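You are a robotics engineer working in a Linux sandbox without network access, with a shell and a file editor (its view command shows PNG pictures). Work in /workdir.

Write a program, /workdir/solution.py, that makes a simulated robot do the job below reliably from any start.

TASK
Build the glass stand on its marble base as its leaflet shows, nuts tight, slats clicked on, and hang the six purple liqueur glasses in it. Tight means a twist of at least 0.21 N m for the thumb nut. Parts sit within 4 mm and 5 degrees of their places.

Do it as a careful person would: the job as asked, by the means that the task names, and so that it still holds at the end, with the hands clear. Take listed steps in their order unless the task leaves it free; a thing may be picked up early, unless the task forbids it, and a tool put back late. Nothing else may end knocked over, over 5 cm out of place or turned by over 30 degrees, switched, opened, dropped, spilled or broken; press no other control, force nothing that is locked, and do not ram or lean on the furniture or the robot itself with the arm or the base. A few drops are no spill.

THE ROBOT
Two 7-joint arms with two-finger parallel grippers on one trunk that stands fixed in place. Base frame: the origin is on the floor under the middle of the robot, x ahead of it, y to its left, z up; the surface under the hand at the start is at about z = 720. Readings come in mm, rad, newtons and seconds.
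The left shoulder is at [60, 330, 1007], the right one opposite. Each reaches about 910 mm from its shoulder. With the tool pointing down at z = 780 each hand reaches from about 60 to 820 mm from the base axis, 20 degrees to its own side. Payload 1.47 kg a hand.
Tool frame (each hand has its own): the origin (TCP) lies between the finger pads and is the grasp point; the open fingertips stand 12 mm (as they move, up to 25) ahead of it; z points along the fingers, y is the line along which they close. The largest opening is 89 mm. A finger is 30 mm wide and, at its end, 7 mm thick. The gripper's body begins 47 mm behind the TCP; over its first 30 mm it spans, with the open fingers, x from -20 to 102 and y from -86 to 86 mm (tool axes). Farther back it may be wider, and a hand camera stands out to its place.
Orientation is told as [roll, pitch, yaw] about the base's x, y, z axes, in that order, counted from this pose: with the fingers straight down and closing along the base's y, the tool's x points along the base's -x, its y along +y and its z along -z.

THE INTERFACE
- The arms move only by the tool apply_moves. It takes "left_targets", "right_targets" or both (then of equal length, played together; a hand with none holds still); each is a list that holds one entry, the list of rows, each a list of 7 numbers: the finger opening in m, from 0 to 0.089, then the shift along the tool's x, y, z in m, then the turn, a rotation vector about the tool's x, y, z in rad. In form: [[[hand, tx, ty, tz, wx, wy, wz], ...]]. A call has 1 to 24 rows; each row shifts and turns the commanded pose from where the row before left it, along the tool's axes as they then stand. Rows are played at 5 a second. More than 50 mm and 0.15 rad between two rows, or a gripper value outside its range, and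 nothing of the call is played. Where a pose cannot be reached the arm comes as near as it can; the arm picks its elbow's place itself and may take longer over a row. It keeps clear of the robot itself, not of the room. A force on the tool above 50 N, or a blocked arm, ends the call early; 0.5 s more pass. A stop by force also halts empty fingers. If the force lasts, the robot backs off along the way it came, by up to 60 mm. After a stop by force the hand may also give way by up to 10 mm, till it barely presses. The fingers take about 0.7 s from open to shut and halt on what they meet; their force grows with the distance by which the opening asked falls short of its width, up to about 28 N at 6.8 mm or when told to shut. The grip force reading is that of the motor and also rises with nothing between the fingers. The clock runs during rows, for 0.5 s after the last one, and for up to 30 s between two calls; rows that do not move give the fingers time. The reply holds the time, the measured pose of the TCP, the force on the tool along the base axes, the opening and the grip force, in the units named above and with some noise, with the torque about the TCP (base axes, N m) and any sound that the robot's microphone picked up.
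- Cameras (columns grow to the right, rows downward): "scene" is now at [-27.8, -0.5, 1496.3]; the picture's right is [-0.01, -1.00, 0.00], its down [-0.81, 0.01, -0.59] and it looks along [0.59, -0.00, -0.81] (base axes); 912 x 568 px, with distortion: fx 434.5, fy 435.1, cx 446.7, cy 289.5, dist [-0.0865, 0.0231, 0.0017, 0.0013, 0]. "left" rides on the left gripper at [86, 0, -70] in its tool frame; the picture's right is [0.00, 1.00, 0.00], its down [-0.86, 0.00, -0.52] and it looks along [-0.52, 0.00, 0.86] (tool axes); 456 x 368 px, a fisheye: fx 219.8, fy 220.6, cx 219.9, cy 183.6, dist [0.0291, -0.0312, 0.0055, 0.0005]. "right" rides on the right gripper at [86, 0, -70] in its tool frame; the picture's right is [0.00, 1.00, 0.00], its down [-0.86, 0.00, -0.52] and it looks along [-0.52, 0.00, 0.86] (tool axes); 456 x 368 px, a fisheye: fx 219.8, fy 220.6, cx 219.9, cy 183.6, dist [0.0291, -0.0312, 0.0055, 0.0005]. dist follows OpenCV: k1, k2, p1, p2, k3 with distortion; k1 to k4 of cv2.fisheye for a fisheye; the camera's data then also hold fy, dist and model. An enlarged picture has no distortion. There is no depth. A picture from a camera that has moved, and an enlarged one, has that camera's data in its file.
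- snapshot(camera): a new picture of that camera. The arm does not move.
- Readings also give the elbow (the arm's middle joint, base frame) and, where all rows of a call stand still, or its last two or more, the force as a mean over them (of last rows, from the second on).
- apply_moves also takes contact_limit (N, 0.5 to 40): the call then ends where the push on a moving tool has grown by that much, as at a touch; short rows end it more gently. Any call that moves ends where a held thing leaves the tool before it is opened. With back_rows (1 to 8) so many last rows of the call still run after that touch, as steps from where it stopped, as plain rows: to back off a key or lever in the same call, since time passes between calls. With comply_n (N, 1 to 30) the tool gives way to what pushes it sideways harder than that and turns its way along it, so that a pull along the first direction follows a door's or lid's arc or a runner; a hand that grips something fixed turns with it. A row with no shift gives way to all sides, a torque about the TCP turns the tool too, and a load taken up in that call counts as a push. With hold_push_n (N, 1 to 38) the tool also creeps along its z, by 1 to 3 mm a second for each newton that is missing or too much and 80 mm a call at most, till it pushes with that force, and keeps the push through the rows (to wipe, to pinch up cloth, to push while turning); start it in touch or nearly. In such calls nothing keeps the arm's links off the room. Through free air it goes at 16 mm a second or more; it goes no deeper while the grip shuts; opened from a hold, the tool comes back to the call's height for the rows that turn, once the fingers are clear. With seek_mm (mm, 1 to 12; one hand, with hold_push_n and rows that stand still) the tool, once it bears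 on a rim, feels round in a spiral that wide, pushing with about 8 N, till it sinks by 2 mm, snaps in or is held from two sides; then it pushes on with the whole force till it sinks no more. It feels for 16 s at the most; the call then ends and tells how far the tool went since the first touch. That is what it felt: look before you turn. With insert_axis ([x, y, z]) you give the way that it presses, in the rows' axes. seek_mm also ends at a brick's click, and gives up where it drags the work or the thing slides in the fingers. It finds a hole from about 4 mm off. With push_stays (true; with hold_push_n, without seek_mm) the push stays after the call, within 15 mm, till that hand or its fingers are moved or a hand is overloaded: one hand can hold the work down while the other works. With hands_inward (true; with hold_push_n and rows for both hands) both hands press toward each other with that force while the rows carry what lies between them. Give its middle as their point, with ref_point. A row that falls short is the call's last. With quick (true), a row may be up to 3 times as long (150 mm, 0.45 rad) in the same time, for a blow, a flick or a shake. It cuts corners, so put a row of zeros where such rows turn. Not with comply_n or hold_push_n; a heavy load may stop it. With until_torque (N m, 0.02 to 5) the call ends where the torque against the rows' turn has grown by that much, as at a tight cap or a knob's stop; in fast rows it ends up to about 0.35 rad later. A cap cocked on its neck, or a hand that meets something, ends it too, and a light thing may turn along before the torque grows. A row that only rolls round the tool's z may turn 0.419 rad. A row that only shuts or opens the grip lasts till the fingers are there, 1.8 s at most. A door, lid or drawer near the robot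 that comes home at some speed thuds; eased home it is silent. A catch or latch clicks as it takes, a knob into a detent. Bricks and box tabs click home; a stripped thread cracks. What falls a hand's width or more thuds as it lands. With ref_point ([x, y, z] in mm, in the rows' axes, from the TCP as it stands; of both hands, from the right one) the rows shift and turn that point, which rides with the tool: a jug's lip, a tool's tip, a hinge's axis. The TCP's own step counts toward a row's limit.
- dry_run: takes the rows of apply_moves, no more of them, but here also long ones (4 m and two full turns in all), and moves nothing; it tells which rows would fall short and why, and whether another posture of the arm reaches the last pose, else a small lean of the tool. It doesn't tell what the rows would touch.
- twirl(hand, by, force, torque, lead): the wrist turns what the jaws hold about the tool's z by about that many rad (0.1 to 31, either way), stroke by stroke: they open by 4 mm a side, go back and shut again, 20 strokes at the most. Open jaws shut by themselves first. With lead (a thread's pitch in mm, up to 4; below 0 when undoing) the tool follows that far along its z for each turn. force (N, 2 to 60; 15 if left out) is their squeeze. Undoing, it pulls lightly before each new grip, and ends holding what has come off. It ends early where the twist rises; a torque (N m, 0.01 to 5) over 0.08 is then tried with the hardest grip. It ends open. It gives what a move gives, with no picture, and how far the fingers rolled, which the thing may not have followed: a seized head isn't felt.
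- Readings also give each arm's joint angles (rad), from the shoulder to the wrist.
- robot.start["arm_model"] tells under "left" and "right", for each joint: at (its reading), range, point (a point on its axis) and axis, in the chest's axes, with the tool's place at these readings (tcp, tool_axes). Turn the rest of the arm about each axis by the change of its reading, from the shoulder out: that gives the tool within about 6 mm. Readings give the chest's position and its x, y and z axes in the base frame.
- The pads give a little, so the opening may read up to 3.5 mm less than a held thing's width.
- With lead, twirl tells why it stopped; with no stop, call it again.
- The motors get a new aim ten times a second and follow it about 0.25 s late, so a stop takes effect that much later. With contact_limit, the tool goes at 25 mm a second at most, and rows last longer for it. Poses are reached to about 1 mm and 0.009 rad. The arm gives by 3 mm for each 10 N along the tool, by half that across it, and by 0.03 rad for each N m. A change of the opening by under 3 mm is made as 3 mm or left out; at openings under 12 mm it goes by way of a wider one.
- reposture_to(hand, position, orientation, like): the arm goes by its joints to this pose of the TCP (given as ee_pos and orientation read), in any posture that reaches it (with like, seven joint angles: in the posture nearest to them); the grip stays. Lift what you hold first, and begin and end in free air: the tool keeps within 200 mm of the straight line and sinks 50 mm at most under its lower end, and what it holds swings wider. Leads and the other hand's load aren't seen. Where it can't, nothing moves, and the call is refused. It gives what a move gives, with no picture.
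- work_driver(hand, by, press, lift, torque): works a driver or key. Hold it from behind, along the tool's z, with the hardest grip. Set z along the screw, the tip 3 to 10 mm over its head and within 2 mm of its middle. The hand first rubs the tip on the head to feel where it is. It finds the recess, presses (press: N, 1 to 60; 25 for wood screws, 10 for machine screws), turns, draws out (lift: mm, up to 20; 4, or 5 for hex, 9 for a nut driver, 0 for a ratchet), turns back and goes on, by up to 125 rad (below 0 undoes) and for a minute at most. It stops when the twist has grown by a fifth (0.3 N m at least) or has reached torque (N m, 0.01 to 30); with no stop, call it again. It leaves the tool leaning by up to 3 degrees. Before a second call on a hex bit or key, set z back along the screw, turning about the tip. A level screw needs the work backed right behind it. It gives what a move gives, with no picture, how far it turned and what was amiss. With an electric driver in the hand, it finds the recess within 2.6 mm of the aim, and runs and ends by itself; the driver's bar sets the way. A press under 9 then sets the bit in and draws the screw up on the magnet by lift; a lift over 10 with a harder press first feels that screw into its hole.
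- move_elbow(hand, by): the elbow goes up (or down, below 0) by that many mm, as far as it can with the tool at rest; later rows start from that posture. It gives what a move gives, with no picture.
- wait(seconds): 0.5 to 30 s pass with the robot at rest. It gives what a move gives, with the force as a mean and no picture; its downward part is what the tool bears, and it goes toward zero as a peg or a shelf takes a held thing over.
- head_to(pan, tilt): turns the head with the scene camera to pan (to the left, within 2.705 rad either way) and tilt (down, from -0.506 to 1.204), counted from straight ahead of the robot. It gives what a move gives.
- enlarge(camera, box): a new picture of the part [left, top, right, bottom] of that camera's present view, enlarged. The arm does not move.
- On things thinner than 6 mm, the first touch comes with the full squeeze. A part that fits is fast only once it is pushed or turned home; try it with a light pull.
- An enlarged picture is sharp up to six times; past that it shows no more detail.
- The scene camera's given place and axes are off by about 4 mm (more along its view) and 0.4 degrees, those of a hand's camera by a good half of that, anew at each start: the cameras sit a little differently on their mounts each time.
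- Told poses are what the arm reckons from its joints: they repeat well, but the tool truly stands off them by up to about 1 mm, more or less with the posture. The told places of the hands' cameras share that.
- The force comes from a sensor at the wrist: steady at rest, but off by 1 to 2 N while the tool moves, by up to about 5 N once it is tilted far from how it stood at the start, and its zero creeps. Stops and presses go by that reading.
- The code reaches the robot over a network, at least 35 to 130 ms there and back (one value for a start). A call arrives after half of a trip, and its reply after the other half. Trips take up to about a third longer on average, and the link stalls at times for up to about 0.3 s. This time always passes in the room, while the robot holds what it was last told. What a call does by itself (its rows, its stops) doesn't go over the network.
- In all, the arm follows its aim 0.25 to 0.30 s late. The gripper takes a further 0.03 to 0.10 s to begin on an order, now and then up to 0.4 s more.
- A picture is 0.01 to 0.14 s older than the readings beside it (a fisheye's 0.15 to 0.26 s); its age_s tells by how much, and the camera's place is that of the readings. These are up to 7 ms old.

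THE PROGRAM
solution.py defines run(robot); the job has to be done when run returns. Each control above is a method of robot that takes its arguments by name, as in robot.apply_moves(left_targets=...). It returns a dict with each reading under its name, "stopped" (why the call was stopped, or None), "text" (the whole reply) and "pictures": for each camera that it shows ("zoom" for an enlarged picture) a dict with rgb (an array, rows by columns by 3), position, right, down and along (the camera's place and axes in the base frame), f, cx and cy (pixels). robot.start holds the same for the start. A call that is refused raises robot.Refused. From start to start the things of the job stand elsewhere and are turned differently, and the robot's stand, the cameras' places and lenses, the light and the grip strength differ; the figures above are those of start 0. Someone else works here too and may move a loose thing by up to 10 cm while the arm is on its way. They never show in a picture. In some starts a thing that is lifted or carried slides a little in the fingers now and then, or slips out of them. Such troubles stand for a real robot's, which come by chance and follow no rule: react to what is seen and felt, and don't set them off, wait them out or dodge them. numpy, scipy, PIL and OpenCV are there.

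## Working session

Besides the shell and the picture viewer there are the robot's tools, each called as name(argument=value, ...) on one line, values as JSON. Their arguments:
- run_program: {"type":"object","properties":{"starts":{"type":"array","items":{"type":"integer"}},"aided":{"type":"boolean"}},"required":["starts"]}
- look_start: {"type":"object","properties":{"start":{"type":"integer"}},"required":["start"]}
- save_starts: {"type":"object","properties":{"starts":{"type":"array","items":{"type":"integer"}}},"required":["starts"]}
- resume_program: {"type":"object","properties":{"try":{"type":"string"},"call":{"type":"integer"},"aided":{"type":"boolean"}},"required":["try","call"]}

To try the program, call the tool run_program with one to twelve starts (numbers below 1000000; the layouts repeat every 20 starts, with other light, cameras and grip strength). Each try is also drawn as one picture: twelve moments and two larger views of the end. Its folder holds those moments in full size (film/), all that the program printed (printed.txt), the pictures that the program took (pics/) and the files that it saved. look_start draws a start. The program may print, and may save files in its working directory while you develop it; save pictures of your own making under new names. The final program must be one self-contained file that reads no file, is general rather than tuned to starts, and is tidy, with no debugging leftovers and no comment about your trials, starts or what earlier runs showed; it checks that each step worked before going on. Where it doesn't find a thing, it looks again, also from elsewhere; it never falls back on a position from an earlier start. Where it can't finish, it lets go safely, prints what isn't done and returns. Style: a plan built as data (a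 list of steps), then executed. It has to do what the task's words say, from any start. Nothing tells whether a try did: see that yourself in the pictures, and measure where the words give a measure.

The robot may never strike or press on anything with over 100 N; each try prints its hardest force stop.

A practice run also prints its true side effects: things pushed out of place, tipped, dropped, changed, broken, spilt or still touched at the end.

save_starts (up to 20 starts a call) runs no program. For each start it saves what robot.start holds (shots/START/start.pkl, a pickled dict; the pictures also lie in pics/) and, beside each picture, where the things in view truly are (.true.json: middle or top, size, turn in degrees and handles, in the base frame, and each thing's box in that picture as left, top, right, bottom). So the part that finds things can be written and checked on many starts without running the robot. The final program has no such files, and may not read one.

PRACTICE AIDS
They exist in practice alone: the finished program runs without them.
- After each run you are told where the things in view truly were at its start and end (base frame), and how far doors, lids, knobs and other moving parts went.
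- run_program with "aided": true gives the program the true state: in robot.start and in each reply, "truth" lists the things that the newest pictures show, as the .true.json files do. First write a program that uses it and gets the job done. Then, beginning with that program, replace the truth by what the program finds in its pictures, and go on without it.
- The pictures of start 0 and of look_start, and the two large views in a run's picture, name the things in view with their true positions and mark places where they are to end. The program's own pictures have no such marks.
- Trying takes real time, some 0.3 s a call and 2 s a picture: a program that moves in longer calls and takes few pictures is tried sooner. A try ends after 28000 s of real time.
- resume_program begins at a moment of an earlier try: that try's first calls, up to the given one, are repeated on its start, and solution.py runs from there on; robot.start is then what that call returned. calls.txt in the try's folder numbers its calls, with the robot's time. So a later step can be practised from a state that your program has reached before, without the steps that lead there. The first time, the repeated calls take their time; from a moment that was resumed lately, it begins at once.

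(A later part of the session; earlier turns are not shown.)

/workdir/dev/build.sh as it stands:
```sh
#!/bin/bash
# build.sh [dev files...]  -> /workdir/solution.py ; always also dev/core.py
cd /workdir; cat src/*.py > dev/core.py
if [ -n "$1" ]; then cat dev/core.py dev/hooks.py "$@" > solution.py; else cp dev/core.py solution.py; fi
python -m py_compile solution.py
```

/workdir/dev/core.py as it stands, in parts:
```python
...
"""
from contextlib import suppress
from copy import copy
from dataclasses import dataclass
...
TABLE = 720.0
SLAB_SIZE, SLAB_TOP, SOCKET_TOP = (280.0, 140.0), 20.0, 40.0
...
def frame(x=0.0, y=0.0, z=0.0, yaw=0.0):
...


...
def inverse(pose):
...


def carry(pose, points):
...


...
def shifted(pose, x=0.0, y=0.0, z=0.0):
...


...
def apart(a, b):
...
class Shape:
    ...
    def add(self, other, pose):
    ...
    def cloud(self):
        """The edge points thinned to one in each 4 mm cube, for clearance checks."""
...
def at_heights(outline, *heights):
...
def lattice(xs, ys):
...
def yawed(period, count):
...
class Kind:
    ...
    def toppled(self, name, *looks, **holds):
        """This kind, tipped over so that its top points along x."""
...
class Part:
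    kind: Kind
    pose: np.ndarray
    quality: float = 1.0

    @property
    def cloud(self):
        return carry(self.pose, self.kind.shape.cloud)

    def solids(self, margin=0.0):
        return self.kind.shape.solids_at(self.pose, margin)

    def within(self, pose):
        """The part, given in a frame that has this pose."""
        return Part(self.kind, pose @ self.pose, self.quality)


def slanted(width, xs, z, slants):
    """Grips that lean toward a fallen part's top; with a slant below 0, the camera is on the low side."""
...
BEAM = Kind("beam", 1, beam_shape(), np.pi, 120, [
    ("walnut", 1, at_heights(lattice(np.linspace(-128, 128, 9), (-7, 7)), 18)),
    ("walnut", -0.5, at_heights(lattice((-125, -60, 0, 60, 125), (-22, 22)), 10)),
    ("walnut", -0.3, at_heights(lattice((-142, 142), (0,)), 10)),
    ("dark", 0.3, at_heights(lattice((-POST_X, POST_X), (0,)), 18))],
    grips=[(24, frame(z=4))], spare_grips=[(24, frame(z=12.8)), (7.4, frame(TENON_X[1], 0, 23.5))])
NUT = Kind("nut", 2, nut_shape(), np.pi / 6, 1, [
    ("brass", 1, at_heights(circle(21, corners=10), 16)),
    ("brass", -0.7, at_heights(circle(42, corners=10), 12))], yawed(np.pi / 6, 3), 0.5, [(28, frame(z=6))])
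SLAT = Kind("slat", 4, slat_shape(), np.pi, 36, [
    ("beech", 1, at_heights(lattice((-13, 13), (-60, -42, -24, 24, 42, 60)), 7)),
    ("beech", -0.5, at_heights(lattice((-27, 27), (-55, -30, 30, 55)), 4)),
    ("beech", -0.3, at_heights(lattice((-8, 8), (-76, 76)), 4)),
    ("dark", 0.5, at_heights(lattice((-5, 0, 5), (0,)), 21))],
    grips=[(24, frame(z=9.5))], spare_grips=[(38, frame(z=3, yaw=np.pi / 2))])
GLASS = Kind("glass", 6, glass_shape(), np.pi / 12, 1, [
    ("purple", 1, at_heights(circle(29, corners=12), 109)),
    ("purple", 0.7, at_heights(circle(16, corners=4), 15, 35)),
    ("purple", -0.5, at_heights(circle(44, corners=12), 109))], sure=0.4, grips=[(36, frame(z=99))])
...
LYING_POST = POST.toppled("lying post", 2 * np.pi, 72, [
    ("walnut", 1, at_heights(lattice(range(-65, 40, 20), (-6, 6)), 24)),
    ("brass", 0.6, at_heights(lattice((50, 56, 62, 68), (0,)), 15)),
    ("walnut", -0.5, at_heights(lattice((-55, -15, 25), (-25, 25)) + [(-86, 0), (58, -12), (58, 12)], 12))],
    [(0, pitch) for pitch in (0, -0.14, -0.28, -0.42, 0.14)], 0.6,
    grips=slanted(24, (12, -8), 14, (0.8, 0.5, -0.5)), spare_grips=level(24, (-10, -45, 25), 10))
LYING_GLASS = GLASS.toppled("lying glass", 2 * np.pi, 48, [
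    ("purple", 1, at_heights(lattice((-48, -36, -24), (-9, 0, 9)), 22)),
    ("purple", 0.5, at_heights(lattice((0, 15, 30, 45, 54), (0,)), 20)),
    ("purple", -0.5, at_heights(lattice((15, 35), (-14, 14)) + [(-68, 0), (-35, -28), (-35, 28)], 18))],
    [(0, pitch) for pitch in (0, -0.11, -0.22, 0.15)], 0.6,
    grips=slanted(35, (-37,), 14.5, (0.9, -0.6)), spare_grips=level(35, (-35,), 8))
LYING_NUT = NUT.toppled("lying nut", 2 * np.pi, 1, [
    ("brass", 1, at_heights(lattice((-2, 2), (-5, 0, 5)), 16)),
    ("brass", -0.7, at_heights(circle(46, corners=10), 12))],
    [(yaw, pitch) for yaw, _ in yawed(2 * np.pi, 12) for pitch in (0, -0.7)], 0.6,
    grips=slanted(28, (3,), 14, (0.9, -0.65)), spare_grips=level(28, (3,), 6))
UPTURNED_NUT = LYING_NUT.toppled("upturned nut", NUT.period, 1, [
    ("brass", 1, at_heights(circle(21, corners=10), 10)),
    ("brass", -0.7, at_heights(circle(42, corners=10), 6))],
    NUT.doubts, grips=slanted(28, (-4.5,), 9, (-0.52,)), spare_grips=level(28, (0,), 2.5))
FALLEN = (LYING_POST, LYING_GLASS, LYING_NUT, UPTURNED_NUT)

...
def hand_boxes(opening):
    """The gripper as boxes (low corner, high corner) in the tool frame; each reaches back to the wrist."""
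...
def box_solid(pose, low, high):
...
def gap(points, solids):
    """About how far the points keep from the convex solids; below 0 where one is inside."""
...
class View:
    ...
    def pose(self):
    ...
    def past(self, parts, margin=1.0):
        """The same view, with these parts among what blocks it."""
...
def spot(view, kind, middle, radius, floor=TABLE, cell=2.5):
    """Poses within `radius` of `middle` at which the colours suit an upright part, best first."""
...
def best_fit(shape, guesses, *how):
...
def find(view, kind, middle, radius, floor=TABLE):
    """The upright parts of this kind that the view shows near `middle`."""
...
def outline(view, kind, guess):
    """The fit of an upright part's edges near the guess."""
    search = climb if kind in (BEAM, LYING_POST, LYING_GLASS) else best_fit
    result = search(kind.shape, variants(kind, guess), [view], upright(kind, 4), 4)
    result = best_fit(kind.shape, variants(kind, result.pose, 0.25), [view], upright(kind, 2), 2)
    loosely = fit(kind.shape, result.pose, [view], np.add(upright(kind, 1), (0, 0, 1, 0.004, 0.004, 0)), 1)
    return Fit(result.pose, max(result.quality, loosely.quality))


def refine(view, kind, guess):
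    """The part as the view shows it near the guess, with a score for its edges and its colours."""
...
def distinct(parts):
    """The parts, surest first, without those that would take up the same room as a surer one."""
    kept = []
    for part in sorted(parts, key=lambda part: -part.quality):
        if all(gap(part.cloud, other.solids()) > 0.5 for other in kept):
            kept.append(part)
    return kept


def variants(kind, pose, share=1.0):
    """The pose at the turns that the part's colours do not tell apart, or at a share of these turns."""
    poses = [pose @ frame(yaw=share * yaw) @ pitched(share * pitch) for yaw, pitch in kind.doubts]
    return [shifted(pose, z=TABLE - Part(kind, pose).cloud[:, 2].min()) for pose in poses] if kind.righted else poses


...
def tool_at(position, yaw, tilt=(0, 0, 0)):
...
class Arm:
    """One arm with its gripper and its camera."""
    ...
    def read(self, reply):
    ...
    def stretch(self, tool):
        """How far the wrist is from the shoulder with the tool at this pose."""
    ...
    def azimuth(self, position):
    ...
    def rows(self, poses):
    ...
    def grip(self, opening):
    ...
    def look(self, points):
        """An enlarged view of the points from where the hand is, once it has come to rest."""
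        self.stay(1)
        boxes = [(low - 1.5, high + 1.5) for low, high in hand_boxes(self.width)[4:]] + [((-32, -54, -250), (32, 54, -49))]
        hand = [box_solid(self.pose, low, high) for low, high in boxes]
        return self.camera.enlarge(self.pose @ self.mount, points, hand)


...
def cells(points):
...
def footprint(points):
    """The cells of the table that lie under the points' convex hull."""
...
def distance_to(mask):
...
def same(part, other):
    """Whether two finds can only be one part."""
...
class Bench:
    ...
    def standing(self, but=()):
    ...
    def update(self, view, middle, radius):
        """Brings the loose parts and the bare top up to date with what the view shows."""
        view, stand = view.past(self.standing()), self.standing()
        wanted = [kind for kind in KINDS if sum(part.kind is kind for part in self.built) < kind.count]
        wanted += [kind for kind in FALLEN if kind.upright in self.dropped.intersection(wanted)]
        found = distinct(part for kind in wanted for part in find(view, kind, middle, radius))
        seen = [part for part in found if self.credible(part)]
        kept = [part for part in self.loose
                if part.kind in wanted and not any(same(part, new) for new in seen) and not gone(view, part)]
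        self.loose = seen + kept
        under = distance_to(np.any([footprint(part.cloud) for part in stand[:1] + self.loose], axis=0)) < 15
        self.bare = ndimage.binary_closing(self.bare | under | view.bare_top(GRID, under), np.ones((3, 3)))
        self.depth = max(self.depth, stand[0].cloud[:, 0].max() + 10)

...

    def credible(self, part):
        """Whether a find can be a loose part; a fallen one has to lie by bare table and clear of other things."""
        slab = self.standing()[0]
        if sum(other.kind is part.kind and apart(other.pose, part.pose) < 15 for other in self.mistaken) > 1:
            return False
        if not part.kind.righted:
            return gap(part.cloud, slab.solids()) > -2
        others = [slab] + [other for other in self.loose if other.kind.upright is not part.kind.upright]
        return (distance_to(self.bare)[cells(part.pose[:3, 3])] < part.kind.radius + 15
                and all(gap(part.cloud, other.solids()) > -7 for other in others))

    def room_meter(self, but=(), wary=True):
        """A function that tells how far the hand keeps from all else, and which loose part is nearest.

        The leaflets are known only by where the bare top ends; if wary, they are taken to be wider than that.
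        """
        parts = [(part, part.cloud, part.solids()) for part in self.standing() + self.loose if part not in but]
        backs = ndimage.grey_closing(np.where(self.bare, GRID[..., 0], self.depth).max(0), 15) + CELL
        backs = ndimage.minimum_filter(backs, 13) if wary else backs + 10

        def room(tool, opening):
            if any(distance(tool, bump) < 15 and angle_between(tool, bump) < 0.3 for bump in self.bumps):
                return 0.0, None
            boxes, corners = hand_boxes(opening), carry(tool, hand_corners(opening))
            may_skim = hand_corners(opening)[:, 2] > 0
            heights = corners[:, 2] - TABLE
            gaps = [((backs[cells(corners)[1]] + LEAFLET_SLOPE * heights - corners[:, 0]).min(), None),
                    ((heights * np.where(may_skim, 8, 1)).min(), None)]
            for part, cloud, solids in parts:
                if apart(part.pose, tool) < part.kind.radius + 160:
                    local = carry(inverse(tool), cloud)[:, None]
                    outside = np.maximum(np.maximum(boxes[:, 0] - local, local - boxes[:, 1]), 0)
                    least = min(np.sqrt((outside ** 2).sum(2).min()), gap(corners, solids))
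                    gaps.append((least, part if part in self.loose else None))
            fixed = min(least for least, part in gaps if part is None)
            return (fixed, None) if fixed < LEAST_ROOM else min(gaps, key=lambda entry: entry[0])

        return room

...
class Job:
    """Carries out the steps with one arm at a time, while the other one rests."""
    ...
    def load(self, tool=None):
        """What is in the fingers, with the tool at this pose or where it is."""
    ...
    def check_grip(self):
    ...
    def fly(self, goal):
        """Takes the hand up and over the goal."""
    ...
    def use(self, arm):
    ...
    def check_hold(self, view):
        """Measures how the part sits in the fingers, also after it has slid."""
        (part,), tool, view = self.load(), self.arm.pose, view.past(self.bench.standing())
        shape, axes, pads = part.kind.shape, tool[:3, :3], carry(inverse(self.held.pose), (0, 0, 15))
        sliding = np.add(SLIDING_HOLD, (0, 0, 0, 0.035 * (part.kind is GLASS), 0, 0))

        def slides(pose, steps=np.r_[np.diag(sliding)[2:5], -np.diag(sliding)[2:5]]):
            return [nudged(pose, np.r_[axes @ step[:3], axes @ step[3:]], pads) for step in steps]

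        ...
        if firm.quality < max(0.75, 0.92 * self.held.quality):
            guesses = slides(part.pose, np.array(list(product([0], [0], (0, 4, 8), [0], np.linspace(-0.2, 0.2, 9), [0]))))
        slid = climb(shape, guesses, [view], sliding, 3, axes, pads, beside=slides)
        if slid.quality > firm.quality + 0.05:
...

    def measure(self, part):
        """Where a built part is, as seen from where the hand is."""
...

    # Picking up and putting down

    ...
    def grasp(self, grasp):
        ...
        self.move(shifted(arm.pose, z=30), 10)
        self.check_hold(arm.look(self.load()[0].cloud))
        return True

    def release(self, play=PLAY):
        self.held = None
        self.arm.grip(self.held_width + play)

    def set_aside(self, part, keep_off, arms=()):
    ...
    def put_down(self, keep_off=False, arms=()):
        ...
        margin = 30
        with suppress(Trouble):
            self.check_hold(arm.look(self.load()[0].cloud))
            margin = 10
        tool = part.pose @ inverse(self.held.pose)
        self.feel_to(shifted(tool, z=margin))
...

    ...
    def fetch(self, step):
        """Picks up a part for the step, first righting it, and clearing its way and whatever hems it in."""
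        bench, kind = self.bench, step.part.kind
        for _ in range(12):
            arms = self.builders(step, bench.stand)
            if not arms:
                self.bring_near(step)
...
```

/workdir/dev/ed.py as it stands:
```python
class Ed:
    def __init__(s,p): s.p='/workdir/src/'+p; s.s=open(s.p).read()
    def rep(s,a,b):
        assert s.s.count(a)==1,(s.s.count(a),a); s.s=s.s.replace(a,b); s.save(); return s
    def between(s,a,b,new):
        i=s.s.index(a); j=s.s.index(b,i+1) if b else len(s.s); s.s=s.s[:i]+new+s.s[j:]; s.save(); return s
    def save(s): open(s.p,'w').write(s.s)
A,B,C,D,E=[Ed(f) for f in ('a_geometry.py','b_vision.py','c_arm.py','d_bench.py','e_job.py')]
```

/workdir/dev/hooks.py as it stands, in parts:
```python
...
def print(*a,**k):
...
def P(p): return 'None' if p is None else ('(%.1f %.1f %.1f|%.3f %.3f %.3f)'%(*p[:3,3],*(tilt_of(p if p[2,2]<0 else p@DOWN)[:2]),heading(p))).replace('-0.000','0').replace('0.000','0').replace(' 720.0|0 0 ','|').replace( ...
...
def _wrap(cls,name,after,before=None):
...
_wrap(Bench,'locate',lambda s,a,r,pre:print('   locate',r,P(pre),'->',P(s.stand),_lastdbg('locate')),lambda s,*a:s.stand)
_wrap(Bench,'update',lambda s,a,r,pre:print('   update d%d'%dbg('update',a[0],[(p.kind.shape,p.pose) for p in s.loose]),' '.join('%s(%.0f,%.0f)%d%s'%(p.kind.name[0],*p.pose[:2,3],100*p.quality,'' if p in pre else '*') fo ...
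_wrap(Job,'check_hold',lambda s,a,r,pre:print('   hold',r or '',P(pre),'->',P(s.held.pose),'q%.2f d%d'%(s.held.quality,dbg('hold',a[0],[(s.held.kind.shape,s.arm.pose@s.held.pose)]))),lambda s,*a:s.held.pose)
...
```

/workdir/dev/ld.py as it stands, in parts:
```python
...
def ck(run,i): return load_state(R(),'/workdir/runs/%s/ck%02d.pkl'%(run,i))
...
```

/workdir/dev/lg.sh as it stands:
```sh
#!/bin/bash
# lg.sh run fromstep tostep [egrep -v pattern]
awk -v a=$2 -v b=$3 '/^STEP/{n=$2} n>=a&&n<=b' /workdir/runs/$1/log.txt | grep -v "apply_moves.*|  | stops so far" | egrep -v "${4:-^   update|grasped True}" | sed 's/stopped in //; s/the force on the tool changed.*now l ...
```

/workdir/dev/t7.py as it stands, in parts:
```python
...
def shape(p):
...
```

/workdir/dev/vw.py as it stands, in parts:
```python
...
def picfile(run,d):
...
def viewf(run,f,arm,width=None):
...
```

View /tmp/m.png

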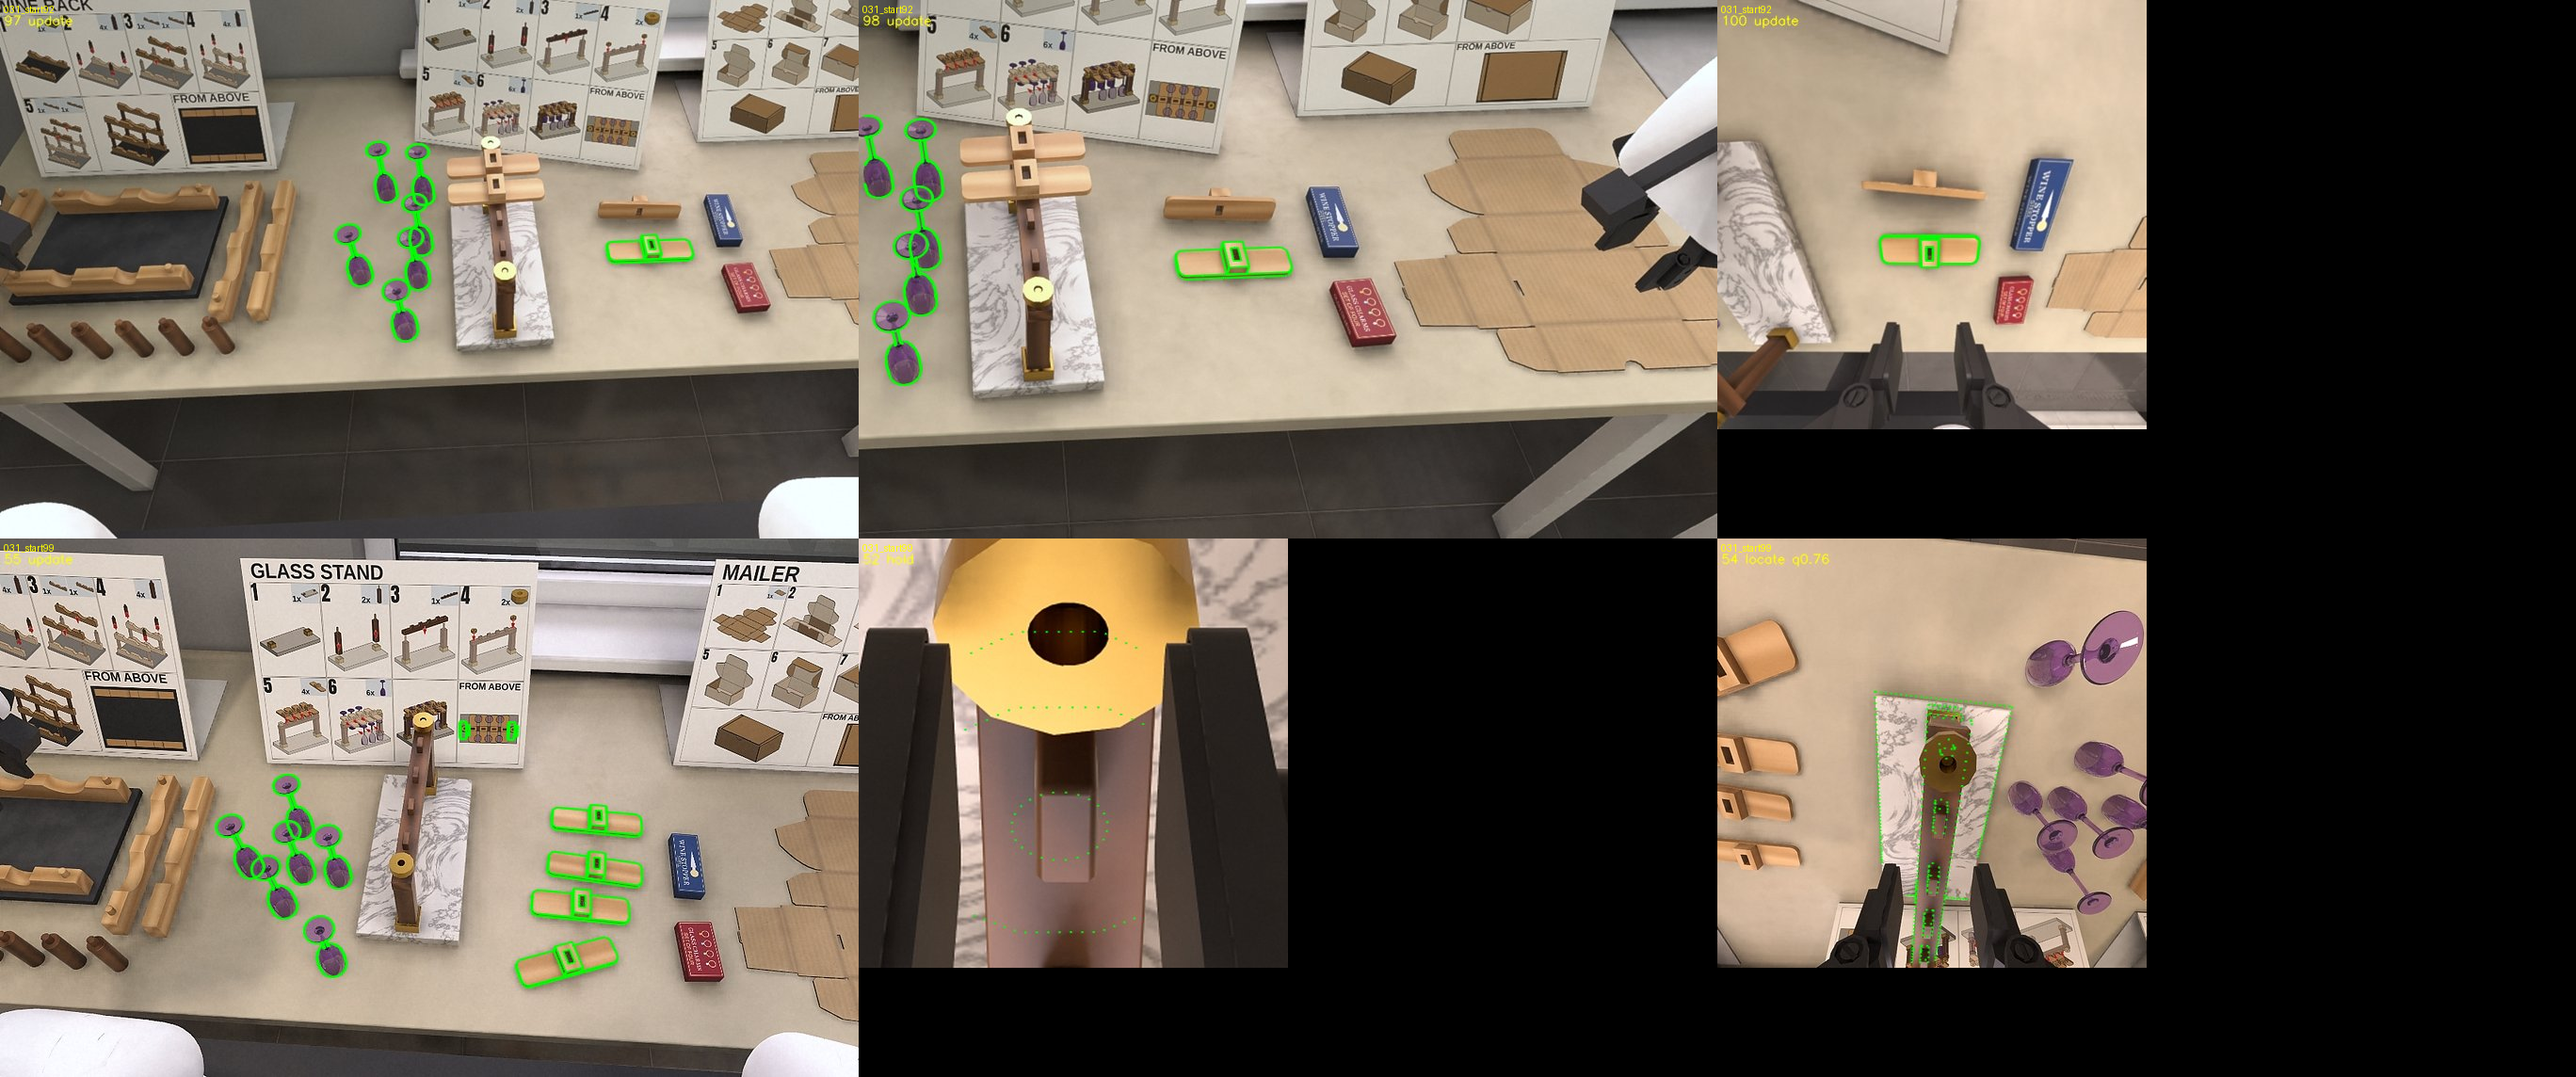

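```bash
cd /workdir/runs; for r in $(grep -l "slipped out" 0{1,2}[0-9]_*/log.txt 031_*/log.txt | grep -v "^029\|^030"); do d=$(dirname $r); grep -B6 "slipped out of the fingers\.$" $r | egrep "grasp |left the tool|Trying|thud" | cut -c1-130 | sed "s/^/$d /"; done; sed -n 285,302p 031_start99/calls.txt | cut -c1-160
```

```text
025_start22    grasp right slat (472.9 -175.8|-.013) tool (472.9 -175.8 752.8|0 0 -.013) room 42.6 play 9 wrist 0.37
025_start22       #456   [473.4, -176.7, 925.7] F [0.1, 0.1, 0.3] w 15.2 | row 8 (right hand): the held thing left the tool | heard: thud
025_start22 Trying to click on slat 3: the slat slipped out of the fingers.
025_start31    grasp left post (616.7 343.5|-0.447) tool (616.7 343.5 829.8|0 0 1.124) room 25.4 play 9 wrist 1.10
025_start31       #67   [617.1, 344.7, 860.3] F [0.2, 0.5, 0.4] w 15.1 | row 3 (left hand): the held thing left the tool | 
025_start31 Trying to stand the near post in its socket: the post slipped out of the fingers.
026_start40    grasp left post (457.8 247.1|-0.535) tool (457.8 247.1 829.8|0 0 1.036) room 17.0 play 9 wrist 1.24
026_start40       #51   [458.2, 248.1, 860.1] F [0.1, -0.1, -0.4] w 14.8 | row 3 (left hand): the held thing left the tool | 
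026_start40 Trying to stand the far post in its socket: the post slipped out of the fingers.
026_start43    grasp right nut (228.2 -4.7|0.144) tool (228.2 -4.7 750.6|0 0 0.144) room 28.5 play 9 wrist 0.95
026_start43 Trying to set the far nut on its stud: the nut slipped out of the fingers.
028_start62    grasp right beam (381.4 -37.5|3.116) tool (381.4 -37.5 748.8|0 0 -.026) room 6.3 play 9 wrist 0.76
028_start62       #127   [381.7, -37.7, 842.1] F [0.1, -0.2, -0.4] w 14.8 | row 4 (right hand): the held thing left the tool | 
028_start62 Trying to lay the beam on the studs: the beam slipped out of the fingers.
028_start66    grasp left nut (290.0 145.6|-.018) tool (290.0 145.6 750.6|0 0 -.018) room 18.0 play 9 wrist 0.66
028_start66       #276   [289.7, 146.4, 846.9] F [0.7, 0.5, 0.0] w 18.3 | row 4 (left hand): the held thing left the tool | 
028_start66 Trying to set the near nut on its stud: the nut slipped out of the fingers.
031_start90    grasp left post (561.6 217.4|-0.192) tool (561.6 217.4 829.8|0 0 1.379) room 9.4 play 9 wrist 1.60
031_start90 Trying to stand the near post in its socket: the post slipped out of the fingers.
031_start90    grasp right slat (708.6 -219.6|2.614) tool (708.6 -219.6 754.3|0 0 -0.528) room 36.6 play 9 wrist 0.70
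031_start90       #623   [708.8, -219.0, 784.3] F [0.0, -0.1, -0.2] w 14.4 | row 3 (right hand): the held thing left the tool | 
031_start90 Trying to click on slat 4: the slat slipped out of the fingers.
031_start92    grasp left nut (427.9 244.8|0.169) tool (427.9 244.8 750.6|0 0 0.693) room 30.7 play 9 wrist 0.92
031_start92       #187   [427.8, 246.3, 881.4] F [0.2, 0.1, 0.3] w 18.9 | row 6 (left hand): the held thing left the tool | 
031_start92 Trying to set the far nut on its stud: the nut slipped out of the fingers.
031_start92    grasp left upturned nut (383.9 263.3|-.023) tool (377.1 259.6 750.3|0.250 -0.456 0.501) room 15.8 play 9 wrist 0.72
031_start92       #224   [380.3, 248.1, 930.0] F [-3.1, 1.2, -0.4] w 23.7 |  | heard: thud
031_start92 Trying to set the far nut on its stud: the lying nut slipped out of the fingers.
031_start92    grasp right slat (620.7 -265.6|0.079) tool (620.7 -265.6 754.3|0 0 -3.063) room 26.9 play 9 wrist 3.18
031_start92       #524   [619.3, -266.5, 876.9] F [0.2, 0.1, -0.2] w 15.3 | row 5 (right hand): the held thing left the tool | 
031_start92 Trying to click on slat 3: the slat slipped out of the fingers.
031_start94    grasp right slat (538.3 -283.0|0.002) tool (538.3 -283.0 754.3|0 0 -3.139) room 47.9 play 9 wrist 3.24
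031_start94       #438   [536.5, -283.9, 872.5] F [0.2, 1.0, -0.9] w 14.8 | row 5 (right hand): the held thing left the tool | 
031_start94 Trying to click on slat 2: the slat slipped out of the fingers.
031_start97    grasp right beam (488.8 -67.2|0.030) tool (488.8 -67.2 748.8|0 0 .030) room 14.6 play 9 wrist 0.52
031_start97       #113   [488.3, -67.9, 895.9] F [-0.3, 0.0, -0.4] w 15.3 | row 7 (right hand): the held thing left the tool | heard: thud
031_start97 Trying to lay the beam on the studs: the beam slipped out of the fingers.
031_start97    grasp right slat (531.5 -239.3|-.034) tool (531.5 -239.3 754.3|0 0 3.107) room 47.9 play 9 wrist 3.37
031_start97       #480   [511.8, -190.0, 938.9] F [0.0, 0.0, -0.6] w 15.0 | row 5 (right hand): the held thing left the tool | heard: thud
031_start97 Trying to click on slat 4: the slat slipped out of the fingers.
031_start99       #300   [337.0, 86.3, 934.8] F [1.3, -0.3, 0.0] w 19.2 | row 1 (left hand): the held thing left the tool | 
031_start99 Trying to set the near nut on its stud: the nut does not sit in the fingers as it should.
031_start99 Trying to set the near nut on its stud: the nut slipped out of the fingers.
285 448.2 s apply_moves
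286 448.3 s enlarge
287 450.5 s apply_moves
288 451.5 s apply_moves
289 458.2 s apply_moves
290 459.0 s apply_moves
291 459.1 s enlarge
292 460.6 s apply_moves
293 462.2 s apply_moves
294 463.2 s apply_moves
295 464.4 s apply_moves
296 465.2 s apply_moves
297 465.2 s enlarge
298 467.4 s apply_moves
299 471.3 s apply_moves
300 471.6 s apply_moves
301 471.7 s enlarge
302 475.4 s apply_moves
```

```bash
cd /workdir; W=230 dev/lg.sh 031_start90 2 2 "^xx" | head -40; python dev/st.py 031 | tail -40
```

```text
STEP 2 bring the base within reach  call 21 t 21 real 76
   joints left [ 0.76  0.41 -0.14  1.59  0.06  1.15 -2.48]
   SET ASIDE glass (410.3 69.8|0)
   update d10 b(563,-149)85 g(551,108)81* g(412,71)76* g(667,167)93 g(507,188)85 g(609,113)82 g(571,170)82 n(406,156)87* n(741,146)89 p(560,219)80* p(543,261)90 s(615,-248)90 s(544,-252)90 s(845,-292)87 s(428,-274)85
   grasp left glass (411.9 70.6|0) tool (411.9 70.6 843.2|0 0 0.262) room 59.9 play 9 wrist 0.90
   close (411.9 70.6|0) -> (412.6 70.8|0) q0.80 d11
   hold  (0.3 -0.7 123.6|0 0 -.002) -> (0.1 -0.5 123.2|0.002 .001 -.002) q0.84 d12
   grasped True w 35.1
   update d13 b(563,-149)85 g(552,108)89* g(511,190)88* g(576,172)86* g(667,167)93 g(609,113)82 n(407,156)96* n(741,146)89 p(560,219)80 p(543,261)90 s(615,-248)90 s(544,-252)90 s(845,-292)87 s(428,-274)85
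   hold  (0.1 -0.5 123.2|0.002 .001 -.002) -> (0.1 -0.3 123.1|0.003 .002 -.002) q0.80 d14
      #48  cont=2.5 [420.2, 219.1, 843.6] F [0.2, 0.1, 0.4] w 35.1 | row 7 (left hand): TOUCH | 
   put down  (419.4 219.1 888.6|-.001 -.003 0.517)
   DRAG [-58.56  13.06  -0.  ]
      #55 reposture_to  [477.5, -20.5, 1019.1] F [0.3, -0.3, 0.0] w 88.8 |  | 
   UNWIND [ 478.  -20. 1019.] [ 2.63 -0.44 -1.76  1.72 -0.44  1.35 -2.22] -> [ 0.45  0.14  0.2   1.73 -0.02  1.27 -2.51]
   locate True (595.9 -17.1|0.031) -> (596.4 -17.8|0.028) q0.98 d[15]
   locate True (596.4 -17.8|0.028) -> (549.9 -12.8|0.002) q0.92 d[16]
   DRAG [-17.57   9.55  -0.  ]
   locate True (549.9 -12.8|0.002) -> (549.4 -13.0|0.002) q0.97 d[17]
   locate False (549.4 -13.0|0.002) -> (549.4 -13.0|0.002) q0.31 d[18]
Trying to bring the base within reach: the base did not follow.
   locate True (549.4 -13.0|0.002) -> (511.3 -56.7|0.023) q0.95 d[19]
   locate True (511.3 -56.7|0.023) -> (510.9 -57.7|0.019) q0.92 d[20]
   update d21 b(562,-150)80* g(667,165)97* g(508,187)92* g(418,216)91* g(571,169)87* g(547,106)85* g(609,112)84* n(404,154)85* n(741,144)84* p(544,260)91* p(557,214)77* s(843,-294)91* s(614,-249)89* s(542,-253)88* s(427,-275)87*
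   update d22 b(562,-150)77* g(609,112)81* g(547,106)76* g(667,165)97 g(508,187)92 g(418,216)91 g(571,169)87 n(404,154)85 n(741,144)84 p(544,260)91 p(557,214)77 s(614,-249)91* s(543,-253)91* s(843,-294)88* s(427,-275)86*
   update d23 b(563,-150)76* g(667,165)94* g(418,215)91* g(508,187)85* g(571,168)84* g(609,112)81* g(547,106)77* n(741,144)92* n(405,154)90* p(544,260)92* p(554,214)65* s(614,-250)90* s(843,-294)88* s(543,-253)91 s(427,-275)86
031_start90 glass 3 hold  (-0.7 -0.1 123.3|0.004 -.002 .001) -> (0.8 -0.2 128.7|0.003 .012 .001) q0.93 d132
031_start91 post 1 hold  (0.3 0.2 110.5|0.003 -.002 0) -> (-1.6 -0.2 118.5|0.004 -.024 0) q0.77 d12
031_start91 post 2 hold  (-1.6 -0.2 118.5|0.004 -.024 0) -> (3.8 -0.4 122.7|0.005 .025 -.001) q0.56 d13
031_start94 post 1 hold  (-0.1 -0.7 110.0|0.005 .002 -.003) -> (-0.1 1.7 125.2|-.015 .014 0) q0.94 d20
031_start94 glass 2 hold  (-1.7 0.3 122.8|0.003 -.006 -.002) -> (-1.4 0.1 126.6|-.001 -.004 -.002) q0.84 d115
031_start95 slat 4 hold  (0.0 -0.2 34.1|-.001 .007 0) -> (-0.3 -.0 37.8|-.002 -.009 0) q0.98 d66
first post 24 [ 0.55  -0.1    0.1    0.002  0.01   0.925] [0.645 0.572 3.422 0.006 0.008 0.044] minq 0.77
first beam 15 [-0.1   -0.1   -0.1    0.    -0.001  0.89 ] [0.111 0.275 0.174 0.003 0.001 0.038] minq 0.80
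first nut 27 [0.  0.1 0.1 0.  0.  1. ] [0.233 0.376 0.235 0.001 0.001 0.027] minq 0.86
first slat 47 [ 0.    -0.1    0.     0.     0.001  0.91 ] [0.231 0.384 0.301 0.002 0.006 0.033] minq 0.81
first glass 62 [ 0.     0.    -0.2    0.001  0.001  0.85 ] [0.247 0.404 0.219 0.003 0.002 0.053] minq 0.71
first upturned 1 [ 0.2    0.3   -0.3    0.001 -0.014  0.83 ] [0. 0. 0. 0. 0. 0.] minq 0.83
later post 48 [0.05  0.    0.    0.    0.001 0.92 ] [0.85  0.295 0.754 0.001 0.008 0.073] minq 0.56
later beam 26 [0.   0.   0.   0.   0.   0.88] [0.088 0.134 0.418 0.001 0.001 0.031] minq 0.80
later nut 50 [0. 0. 0. 0. 0. 1.] [0.22  0.17  0.219 0.001 0.001 0.023] minq 0.84
later slat 88 [0.1  0.   0.   0.   0.   0.92] [0.204 0.178 0.551 0.001 0.004 0.031] minq 0.85
later glass 122 [ 0.1   -0.05   0.     0.001  0.001  0.86 ] [0.316 0.294 0.675 0.002 0.002 0.055] minq 0.71
seat post 24 [ 1.  -0.5 -0.2] [0.536 0.4   2.412] 
seat beam 12 [0.65 0.5  0.  ] [0.638 0.482 0.355] 
seat nut 23 [ 0.2 -0.4  7.1] [0.803 0.471 0.388] 
seat slat 43 [ 0.3  1.6 -0.2] [0.42  0.851 0.854] 
seat glass 60 [ 0.05 -0.1   7.9 ] [0.362 0.328 1.023] 
meas post 24 [-0.2    0.05   0.1    0.     0.005  0.79 ] [0.308 0.223 0.369 0.003 0.003 0.037] minq 0.69
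meas beam 12 [ 0.6    0.5    0.     0.005 -0.002  0.925] [0.227 0.407 0.292 0.002 0.002 0.021] minq 0.88
meas nut 23 [ 0.2    0.7   -0.4    0.001  0.     0.99 ] [0.5   0.554 0.344 0.002 0.002 0.008] minq 0.97
meas slat 43 [0.3   0.    0.    0.    0.003 0.96 ] [0.435 0.296 0.319 0.003 0.004 0.02 ] minq 0.90
meas glass 180 [-0.3    0.1    0.8    0.    -0.001  0.91 ] [0.917 0.727 0.352 0.002 0.006 0.045] minq 0.79
```

```bash
cd /workdir/dev; cat > /tmp/e.py <<'E'
from ed import *
A.rep('''FALLEN = (LYING_POST, LYING_GLASS, LYING_NUT, UPTURNED_NUT)''','''LYING_SLAT = SLAT.toppled("lying slat", 2 * np.pi, 72, [
    ("beech", 1, at_heights(lattice((-7,), (-60, -42, -24, 24, 42, 60)), 12, 34)),
    ("beech", 0.3, at_heights(lattice((5,), (-6, 6)), 34)),
    ("beech", -0.5, at_heights(lattice((-33, 19), (-55, -30, 30, 55)) + [(-7, -80), (-7, 80)], 19))],
    yawed(2 * np.pi, 2), 0.6, grips=slanted(24, (7.8,), 15, (0.9,)) + slanted(24, (10.4,), 17, (-0.65,)),
    spare_grips=[(21, frame(z=24, yaw=yaw)) for yaw in (np.pi / 2, -np.pi / 2)])
FALLEN = (LYING_POST, LYING_GLASS, LYING_NUT, UPTURNED_NUT, LYING_SLAT)''')
A.rep('''    def solids(self, margin=0.0):
        return self.kind''','''    @property
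    def lowest(self):
        return carry(self.pose, self.kind.shape.points)[:, 2].min()

    def solids(self, margin=0.0):
        return self.kind''')
B.rep('''    return [shifted(pose, z=TABLE - Part(kind, pose).cloud[:, 2].min()) for pose in poses] if kind.righted else poses
''','''    return [shifted(new, z=Part(kind, pose).lowest - Part(kind, new).lowest) for new in poses]
''')
B.rep('''    search = climb if kind in (BEAM, LYING_POST, LYING_GLASS) else best_fit
''','''    search = climb if kind is BEAM or kind.righted and kind.upright is not NUT else best_fit
''')
D.between('''        found = distinct(part for kind in wanted''','''        kept = [''','''        found = [part for kind in wanted for part in find(view, kind, middle, radius)]
        found += [part for kind in wanted if kind.upright in self.dropped
                  for part in find(view, kind, self.stand[:3, 3], 140, TABLE + SLAB_TOP)]
        seen = distinct(filter(self.credible, found))
''')
D.between('''    def credible(self, part):''','''    def room_meter''','''    def credible(self, part):
        """Whether a find can be a loose part; a fallen one has to lie by bare table and clear of other things."""
        slab = self.standing()[0]
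        if sum(other.kind is part.kind and apart(other.pose, part.pose) < 15 for other in self.mistaken) > 1:
            return False
        if part.lowest > TABLE + SLAB_TOP / 2 and not footprint(slab.cloud)[cells(part.pose[:3, 3])]:
            return False
        if not part.kind.righted:
            return gap(part.cloud, slab.solids()) > -2
        others = [slab] + [other for other in self.loose if other.kind.upright is not part.kind.upright]
        return (distance_to(self.bare)[cells(part.pose[:3, 3])] < part.kind.radius + 15
                and all(gap(part.cloud, other.solids()) > -7 for other in others))

''')
E.rep('''        """Measures how the part sits in the fingers, also after it has slid."""
''','''        """Measures how the part sits in the fingers, also after it has slid."""
        self.check_grip()
''')
E.rep('''            guesses = slides(part.pose, np.array(list(product([0], [0], (0, 4, 8), [0], np.linspace(-0.2, 0.2, 9), [0]))))
''','''            steps = product([0], [0], (0, 4, 8, 12), [0], np.linspace(-0.2, 0.2, 9), [0])
            guesses = slides(part.pose, np.array(list(steps)))
''')
E.between('''    def measure(self, part):''','''    # Picking up''','''    def measure(self, part, lifts=(0,)):
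        """Where a part is that should be in its place, or one of these heights above it."""
        kind, placed = part.kind, part.within(self.bench.stand)
        view = self.arm.look(placed.cloud).past(self.bench.standing([part]), 0)
        poses = variants(NUT, placed.pose) if kind is NUT else [placed.pose]
        guesses = [shifted(pose, z=lift) for pose, lift in product(poses, lifts)]
        return best_fit(kind.shape, guesses, [view], (2, 2, 1.5, 0.02, 0.02, 0.1 * (kind is not GLASS)), 4)

    def check_place(self, part):
        """Looks whether a dropped part lies in or on this one's place; if so, it counts as loose."""
        above = carry(self.bench.stand @ part.pose, (0, 0, part.kind.height + 55))
        self.use(min(self.arms, key=lambda arm: arm.stretch(tool_at(above, 0))))
        self.fly(tool_at(above, self.arm.azimuth(above) + 0.7 * self.arm.side))
        self.arm.grip(89)
        seen = self.measure(part, range(0, 22, 3))
        found = Part(part.kind, seen.pose, seen.quality)
        if found.quality > part.kind.sure + 0.1:
            self.bench.loose = [other for other in self.bench.loose if not same(other, found)] + [found]

''')
E.rep('''        bench, kind = self.bench, step.part.kind
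        for _ in range(12):''','''        bench, kind = self.bench, step.part.kind
        if kind in bench.dropped:
            self.check_place(step.part)
        for _ in range(12):''')
E.rep('''        with suppress(Trouble):
            self.check_hold(arm.look(self.load()[0].cloud))
            margin = 10
''','''        try:
            self.check_hold(arm.look(self.load()[0].cloud))
            margin = 10
        except Trouble:
            if not self.held:
                raise
''')
A.rep('from contextlib import suppress\n','')
C.rep('''        boxes = [(low - 1.5, high + 1.5) for low, high in hand_boxes(self.width)[4:]] + [((-32, -54, -250), (32, 54, -49))]
        hand = [box_solid(self.pose, low, high) for low, high in boxes]
''','''        hand = [box_solid(self.pose, low - 1.5, high + 1.5) for low, high in hand_boxes(self.width)[4:]]
        hand.append(box_solid(self.pose, (-32, -54, -250), (32, 54, -49)))
''')
E
PYTHONPATH=. python /tmp/e.py; ./build.sh dev/none.py; cat vw.py; cat > t24.py <<'E'
from vw import *
import time,os
run='031_start92'; fs=[]
job=ck(run,13); b=job.bench
for d,cam in ((97,'scene'),(98,'scene'),(100,'right'),(101,'right')):
    f=picfile(run,d)
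    v=viewf(run,f,cam,33)
    v=v[0] if isinstance(v,tuple) else v
    t=time.time()
    ps=[refine(v,k,g) for k in (SLAT,LYING_SLAT) for g in spot(v,k,(600,-260),150)]
    print(d,'%.1fs'%(time.time()-t),' | '.join('%s %s %.2f'%(p.kind.name,P(p.pose),p.quality) for p in ps))
E
python t24.py
```

```text
from ld import *
import json,glob,re,functools
@functools.cache
def thumbs(run):
    fs=sorted(glob.glob('/workdir/runs/%s/pics/*_zoom.png'%run))
    return fs,np.array([np.asarray(Image.open(f).convert('RGB').resize((24,24),Image.BOX),float) for f in fs])
@functools.cache
def jobof(run): return ck(run,2 if glob.glob("/workdir/runs/%s/ck02*"%run) else 1)
def picfile(run,d):
    f=glob.glob('/workdir/runs/%s/d%03d_*'%(run,d))[0]; t=np.asarray(Image.open(f).resize((24,24),Image.BOX),float)
    fs,ts=thumbs(run); return fs[np.abs(ts-t)[...,[0,2]].mean((1,2,3)).argmin()]
def viewf(run,f,arm,width=None):
    pic=json.load(open(f[:-3]+'json')); pic['rgb']=np.asarray(Image.open(f).convert('RGB'))
    a=jobof(run).arms[arm=='right']; tool=camera_pose(pic)@inverse(a.mount)
    hand=[] if width is None else [box_solid(tool,l-1.5,h+1.5) for l,h in hand_boxes(width) if h[0]<80]
    return View(pic,a.camera,hand),tool
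def view(run,d,arm,width=None): return viewf(run,picfile(run,d),arm,width)
def nums(s): return [float(x) for x in re.findall(r'-?\d*\.?\d+',s)]
def holdpose(s):
    a=nums(s); return tool_at(a[:3],0,(a[3],a[4],0)) @ frame(yaw=0) if False else a
def holds(prefix,kindname=None):
    """(run,arm,kind,n,d,before,after,q)"""
    for f in sorted(glob.glob('/workdir/runs/%s_*/log.txt'%prefix)):
        run=f.split('/')[-2]
        for l in open(f):
            m=re.match(r'   grasp (\w+) (\w+)',l)
            if m: arm,kind=m.groups();n=0
            m=re.match(r'   hold  \((.*?)\) -> \((.*?)\) q([\d.]+) d(\d+)',l)
            if m:
                if kindname in (None,kind): yield run,arm,kind,n,int(m[4]),nums(m[1]),nums(m[2]),float(m[3])
                n+=1
def aspose(a):
    # inverse of hooks.P for a held part (z axis down in the tool frame)
    best=None
    p=tool_at(a[:3],a[5],(a[3],a[4],0))
    for _ in range(3): p=p@frame(yaw=-wrap(a[5]-heading(p)))
    return p
def overlay(v,shape,pose,name,scale=2):
    im=cv2.resize(v.rgb,None,fx=scale,fy=scale,interpolation=cv2.INTER_CUBIC)
    pts=match_edges(v,shape,pose,v.pose,3)[0]
    for u in v.project(carry(pose,pts))[::2]: cv2.circle(im,tuple(np.round(((u+.5)*scale-.5)*16).astype(int)),10,(0,255,0),-1,cv2.LINE_AA,4)
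    Image.fromarray(im).save('/workdir/view/'+name); return '/workdir/view/'+name
97 6.8s slat (547.1 -270.4|0.002) 0.89 | slat (632.3 -269.9|3.089) 0.38 | slat (627.1 -267.0|2.913) 0.34 | slat (547.1 -254.2|0.001) 0.43 | slat (518.7 -260.0|2.456) 0.19 | slat (600.5 -320.7|1.544) 0.16 | slat (519.6 -271.1|2.138) 0.15 | slat (590.0 -315.8|1.570) 0.17 | lying slat (530.3 -265.2|3.134) 0.57 | lying slat (544.6 -265.3|-.005) 0.57 | lying slat (628.5 -264.6|-.069) 0.96 | lying slat (614.5 -263.6|3.073) 0.65 | lying slat (614.5 -263.6|3.073) 0.64 | lying slat (529.4 -317.9|2.770) 0.21 | lying slat (619.2 -206.1|3.053) 0.30 | lying slat (507.4 -213.7|0.404) 0.20 | lying slat (574.8 -292.1|0.892) 0.19 | lying slat (583.5 -277.0|-1.289) 0.22 | lying slat (583.8 -311.3|1.629) 0.20
98 5.7s slat (547.2 -270.4|0.003) 0.90 | slat (631.2 -269.5|3.073) 0.34 | slat (547.2 -254.3|0.003) 0.41 | slat (623.8 -266.4|2.926) 0.31 | slat (600.8 -321.5|1.539) 0.15 | lying slat (531.0 -265.3|3.135) 0.51 | lying slat (544.7 -264.9|-.008) 0.52 | lying slat (628.4 -264.6|-.069) 0.93 | lying slat (614.3 -263.8|3.073) 0.62 | lying slat (628.4 -264.7|-.069) 0.93 | lying slat (614.1 -217.1|-2.827) 0.21 | lying slat (620.7 -212.2|0.359) 0.22 | lying slat (504.4 -319.8|-0.406) 0.14 | lying slat (617.8 -207.1|3.087) 0.26 | lying slat (625.3 -303.7|-.082) 0.33 | lying slat (521.2 -201.8|-2.785) 0.13
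100 3.9s slat (555.7 -272.7|-.002) 0.94 | lying slat (637.2 -267.8|-.078) 0.98 | lying slat (555.1 -273.0|3.138) 0.37 | lying slat (547.8 -273.1|0.047) 0.27 | lying slat (623.2 -266.7|3.063) 0.78 | lying slat (562.0 -296.0|0.038) 0.25 | lying slat (572.2 -245.3|3.139) 0.26 | lying slat (624.9 -219.0|0.329) 0.14 | lying slat (626.3 -324.0|2.795) 0.13
101 4.3s slat (555.5 -273.0|-.001) 0.76 | lying slat (637.0 -268.0|-.078) 0.79 | lying slat (563.7 -265.2|-3.099) 0.23 | lying slat (537.4 -273.0|-.002) 0.09 | lying slat (622.9 -266.9|3.063) 0.62 | lying slat (574.5 -324.2|3.127) 0.18 | lying slat (621.0 -323.2|2.792) 0.08 | lying slat (630.7 -218.2|-2.809) 0.03 | lying slat (600.4 -298.8|2.199) 0.05
```

```bash
cd /workdir/dev; cat > drop3.py <<'E'
# drops each part once at a random point of its carry; the job's own code has to recover
UNTIL=14
_J=[None]; _PLANNED=[]; _DONE=set(); _RNG=[None]
PHASES=(('rise','fly','hover'),(.5,.35,.15))
_fetch=Job.fetch
def _f(job,step):
    _J[0]=job; _fetch(job,step)
    if _RNG[0] is None: _RNG[0]=np.random.default_rng(int(job.robot.start['pictures']['scene']['rgb'].sum()))
    if step.name not in _DONE and step.part.kind is not GLASS:
        _DONE.add(step.name); ph=_RNG[0].choice(PHASES[0],p=PHASES[1])
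        _PLANNED[:]=[ph,_RNG[0].uniform(.4 if ph=='rise' else 0,1)]
Job.fetch=_f
_follow=Arm.follow
def _fo(arm,poses,**o):
    job=_J[0]
    if _PLANNED and job.held and arm is job.arm:
        names=[f.name for f in _tb.extract_stack()]
        phase='rise' if 'rise' in names else 'fly' if 'fly' in names else 'hover' if 'aim' in names else None
        if phase==_PLANNED[0] and 'fetch' not in names:
            k=int(len(poses)*_PLANNED[1]); rows=arm.rows((poses+poses[-1:])[:k+2]); _PLANNED.clear()
            for r in rows[k:]: r[0]=(job.held_width+3)/1000
            if len(rows)>24: arm.read(arm.robot.apply_moves(**{arm.name+'_targets':[rows[:-12]]})); rows=rows[-12:]
            arm.read(arm.robot.apply_moves(**{arm.name+'_targets':[rows]}))
            p=job.load()[0].pose
            print('DROP',job.held.kind.name,phase,'at',p[:3,3].round(),'stand',carry(inverse(job.bench.stand),p[:3,3]).round())
            _follow(arm,[arm.pose]); return False
    return _follow(arm,poses,**o)
Arm.follow=_fo
_wrap(Job,'check_place',lambda s,a,r,pre:print('   CHECK PLACE',[P(p.pose) for p in s.bench.loose if p.pose[2,3]>TABLE+15]))
_run2=run
def run(robot):
    try: _run2(robot)
    except Trouble as e: print('FAILED',e)
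E
sed -i "s/'%s(%.0f,%.0f)%d%s'%(p.kind.name\[0\],\*p.pose\[:2,3\],/'%s(%.0f,%.0f)%d%s'%(''.join(w[0] for w in p.kind.name.split())+'^'*int(p.pose[2,3]>TABLE+12),*p.pose[:2,3],/" hooks.py; ./build.sh dev/drop3.py
```

```text
(no output)
```

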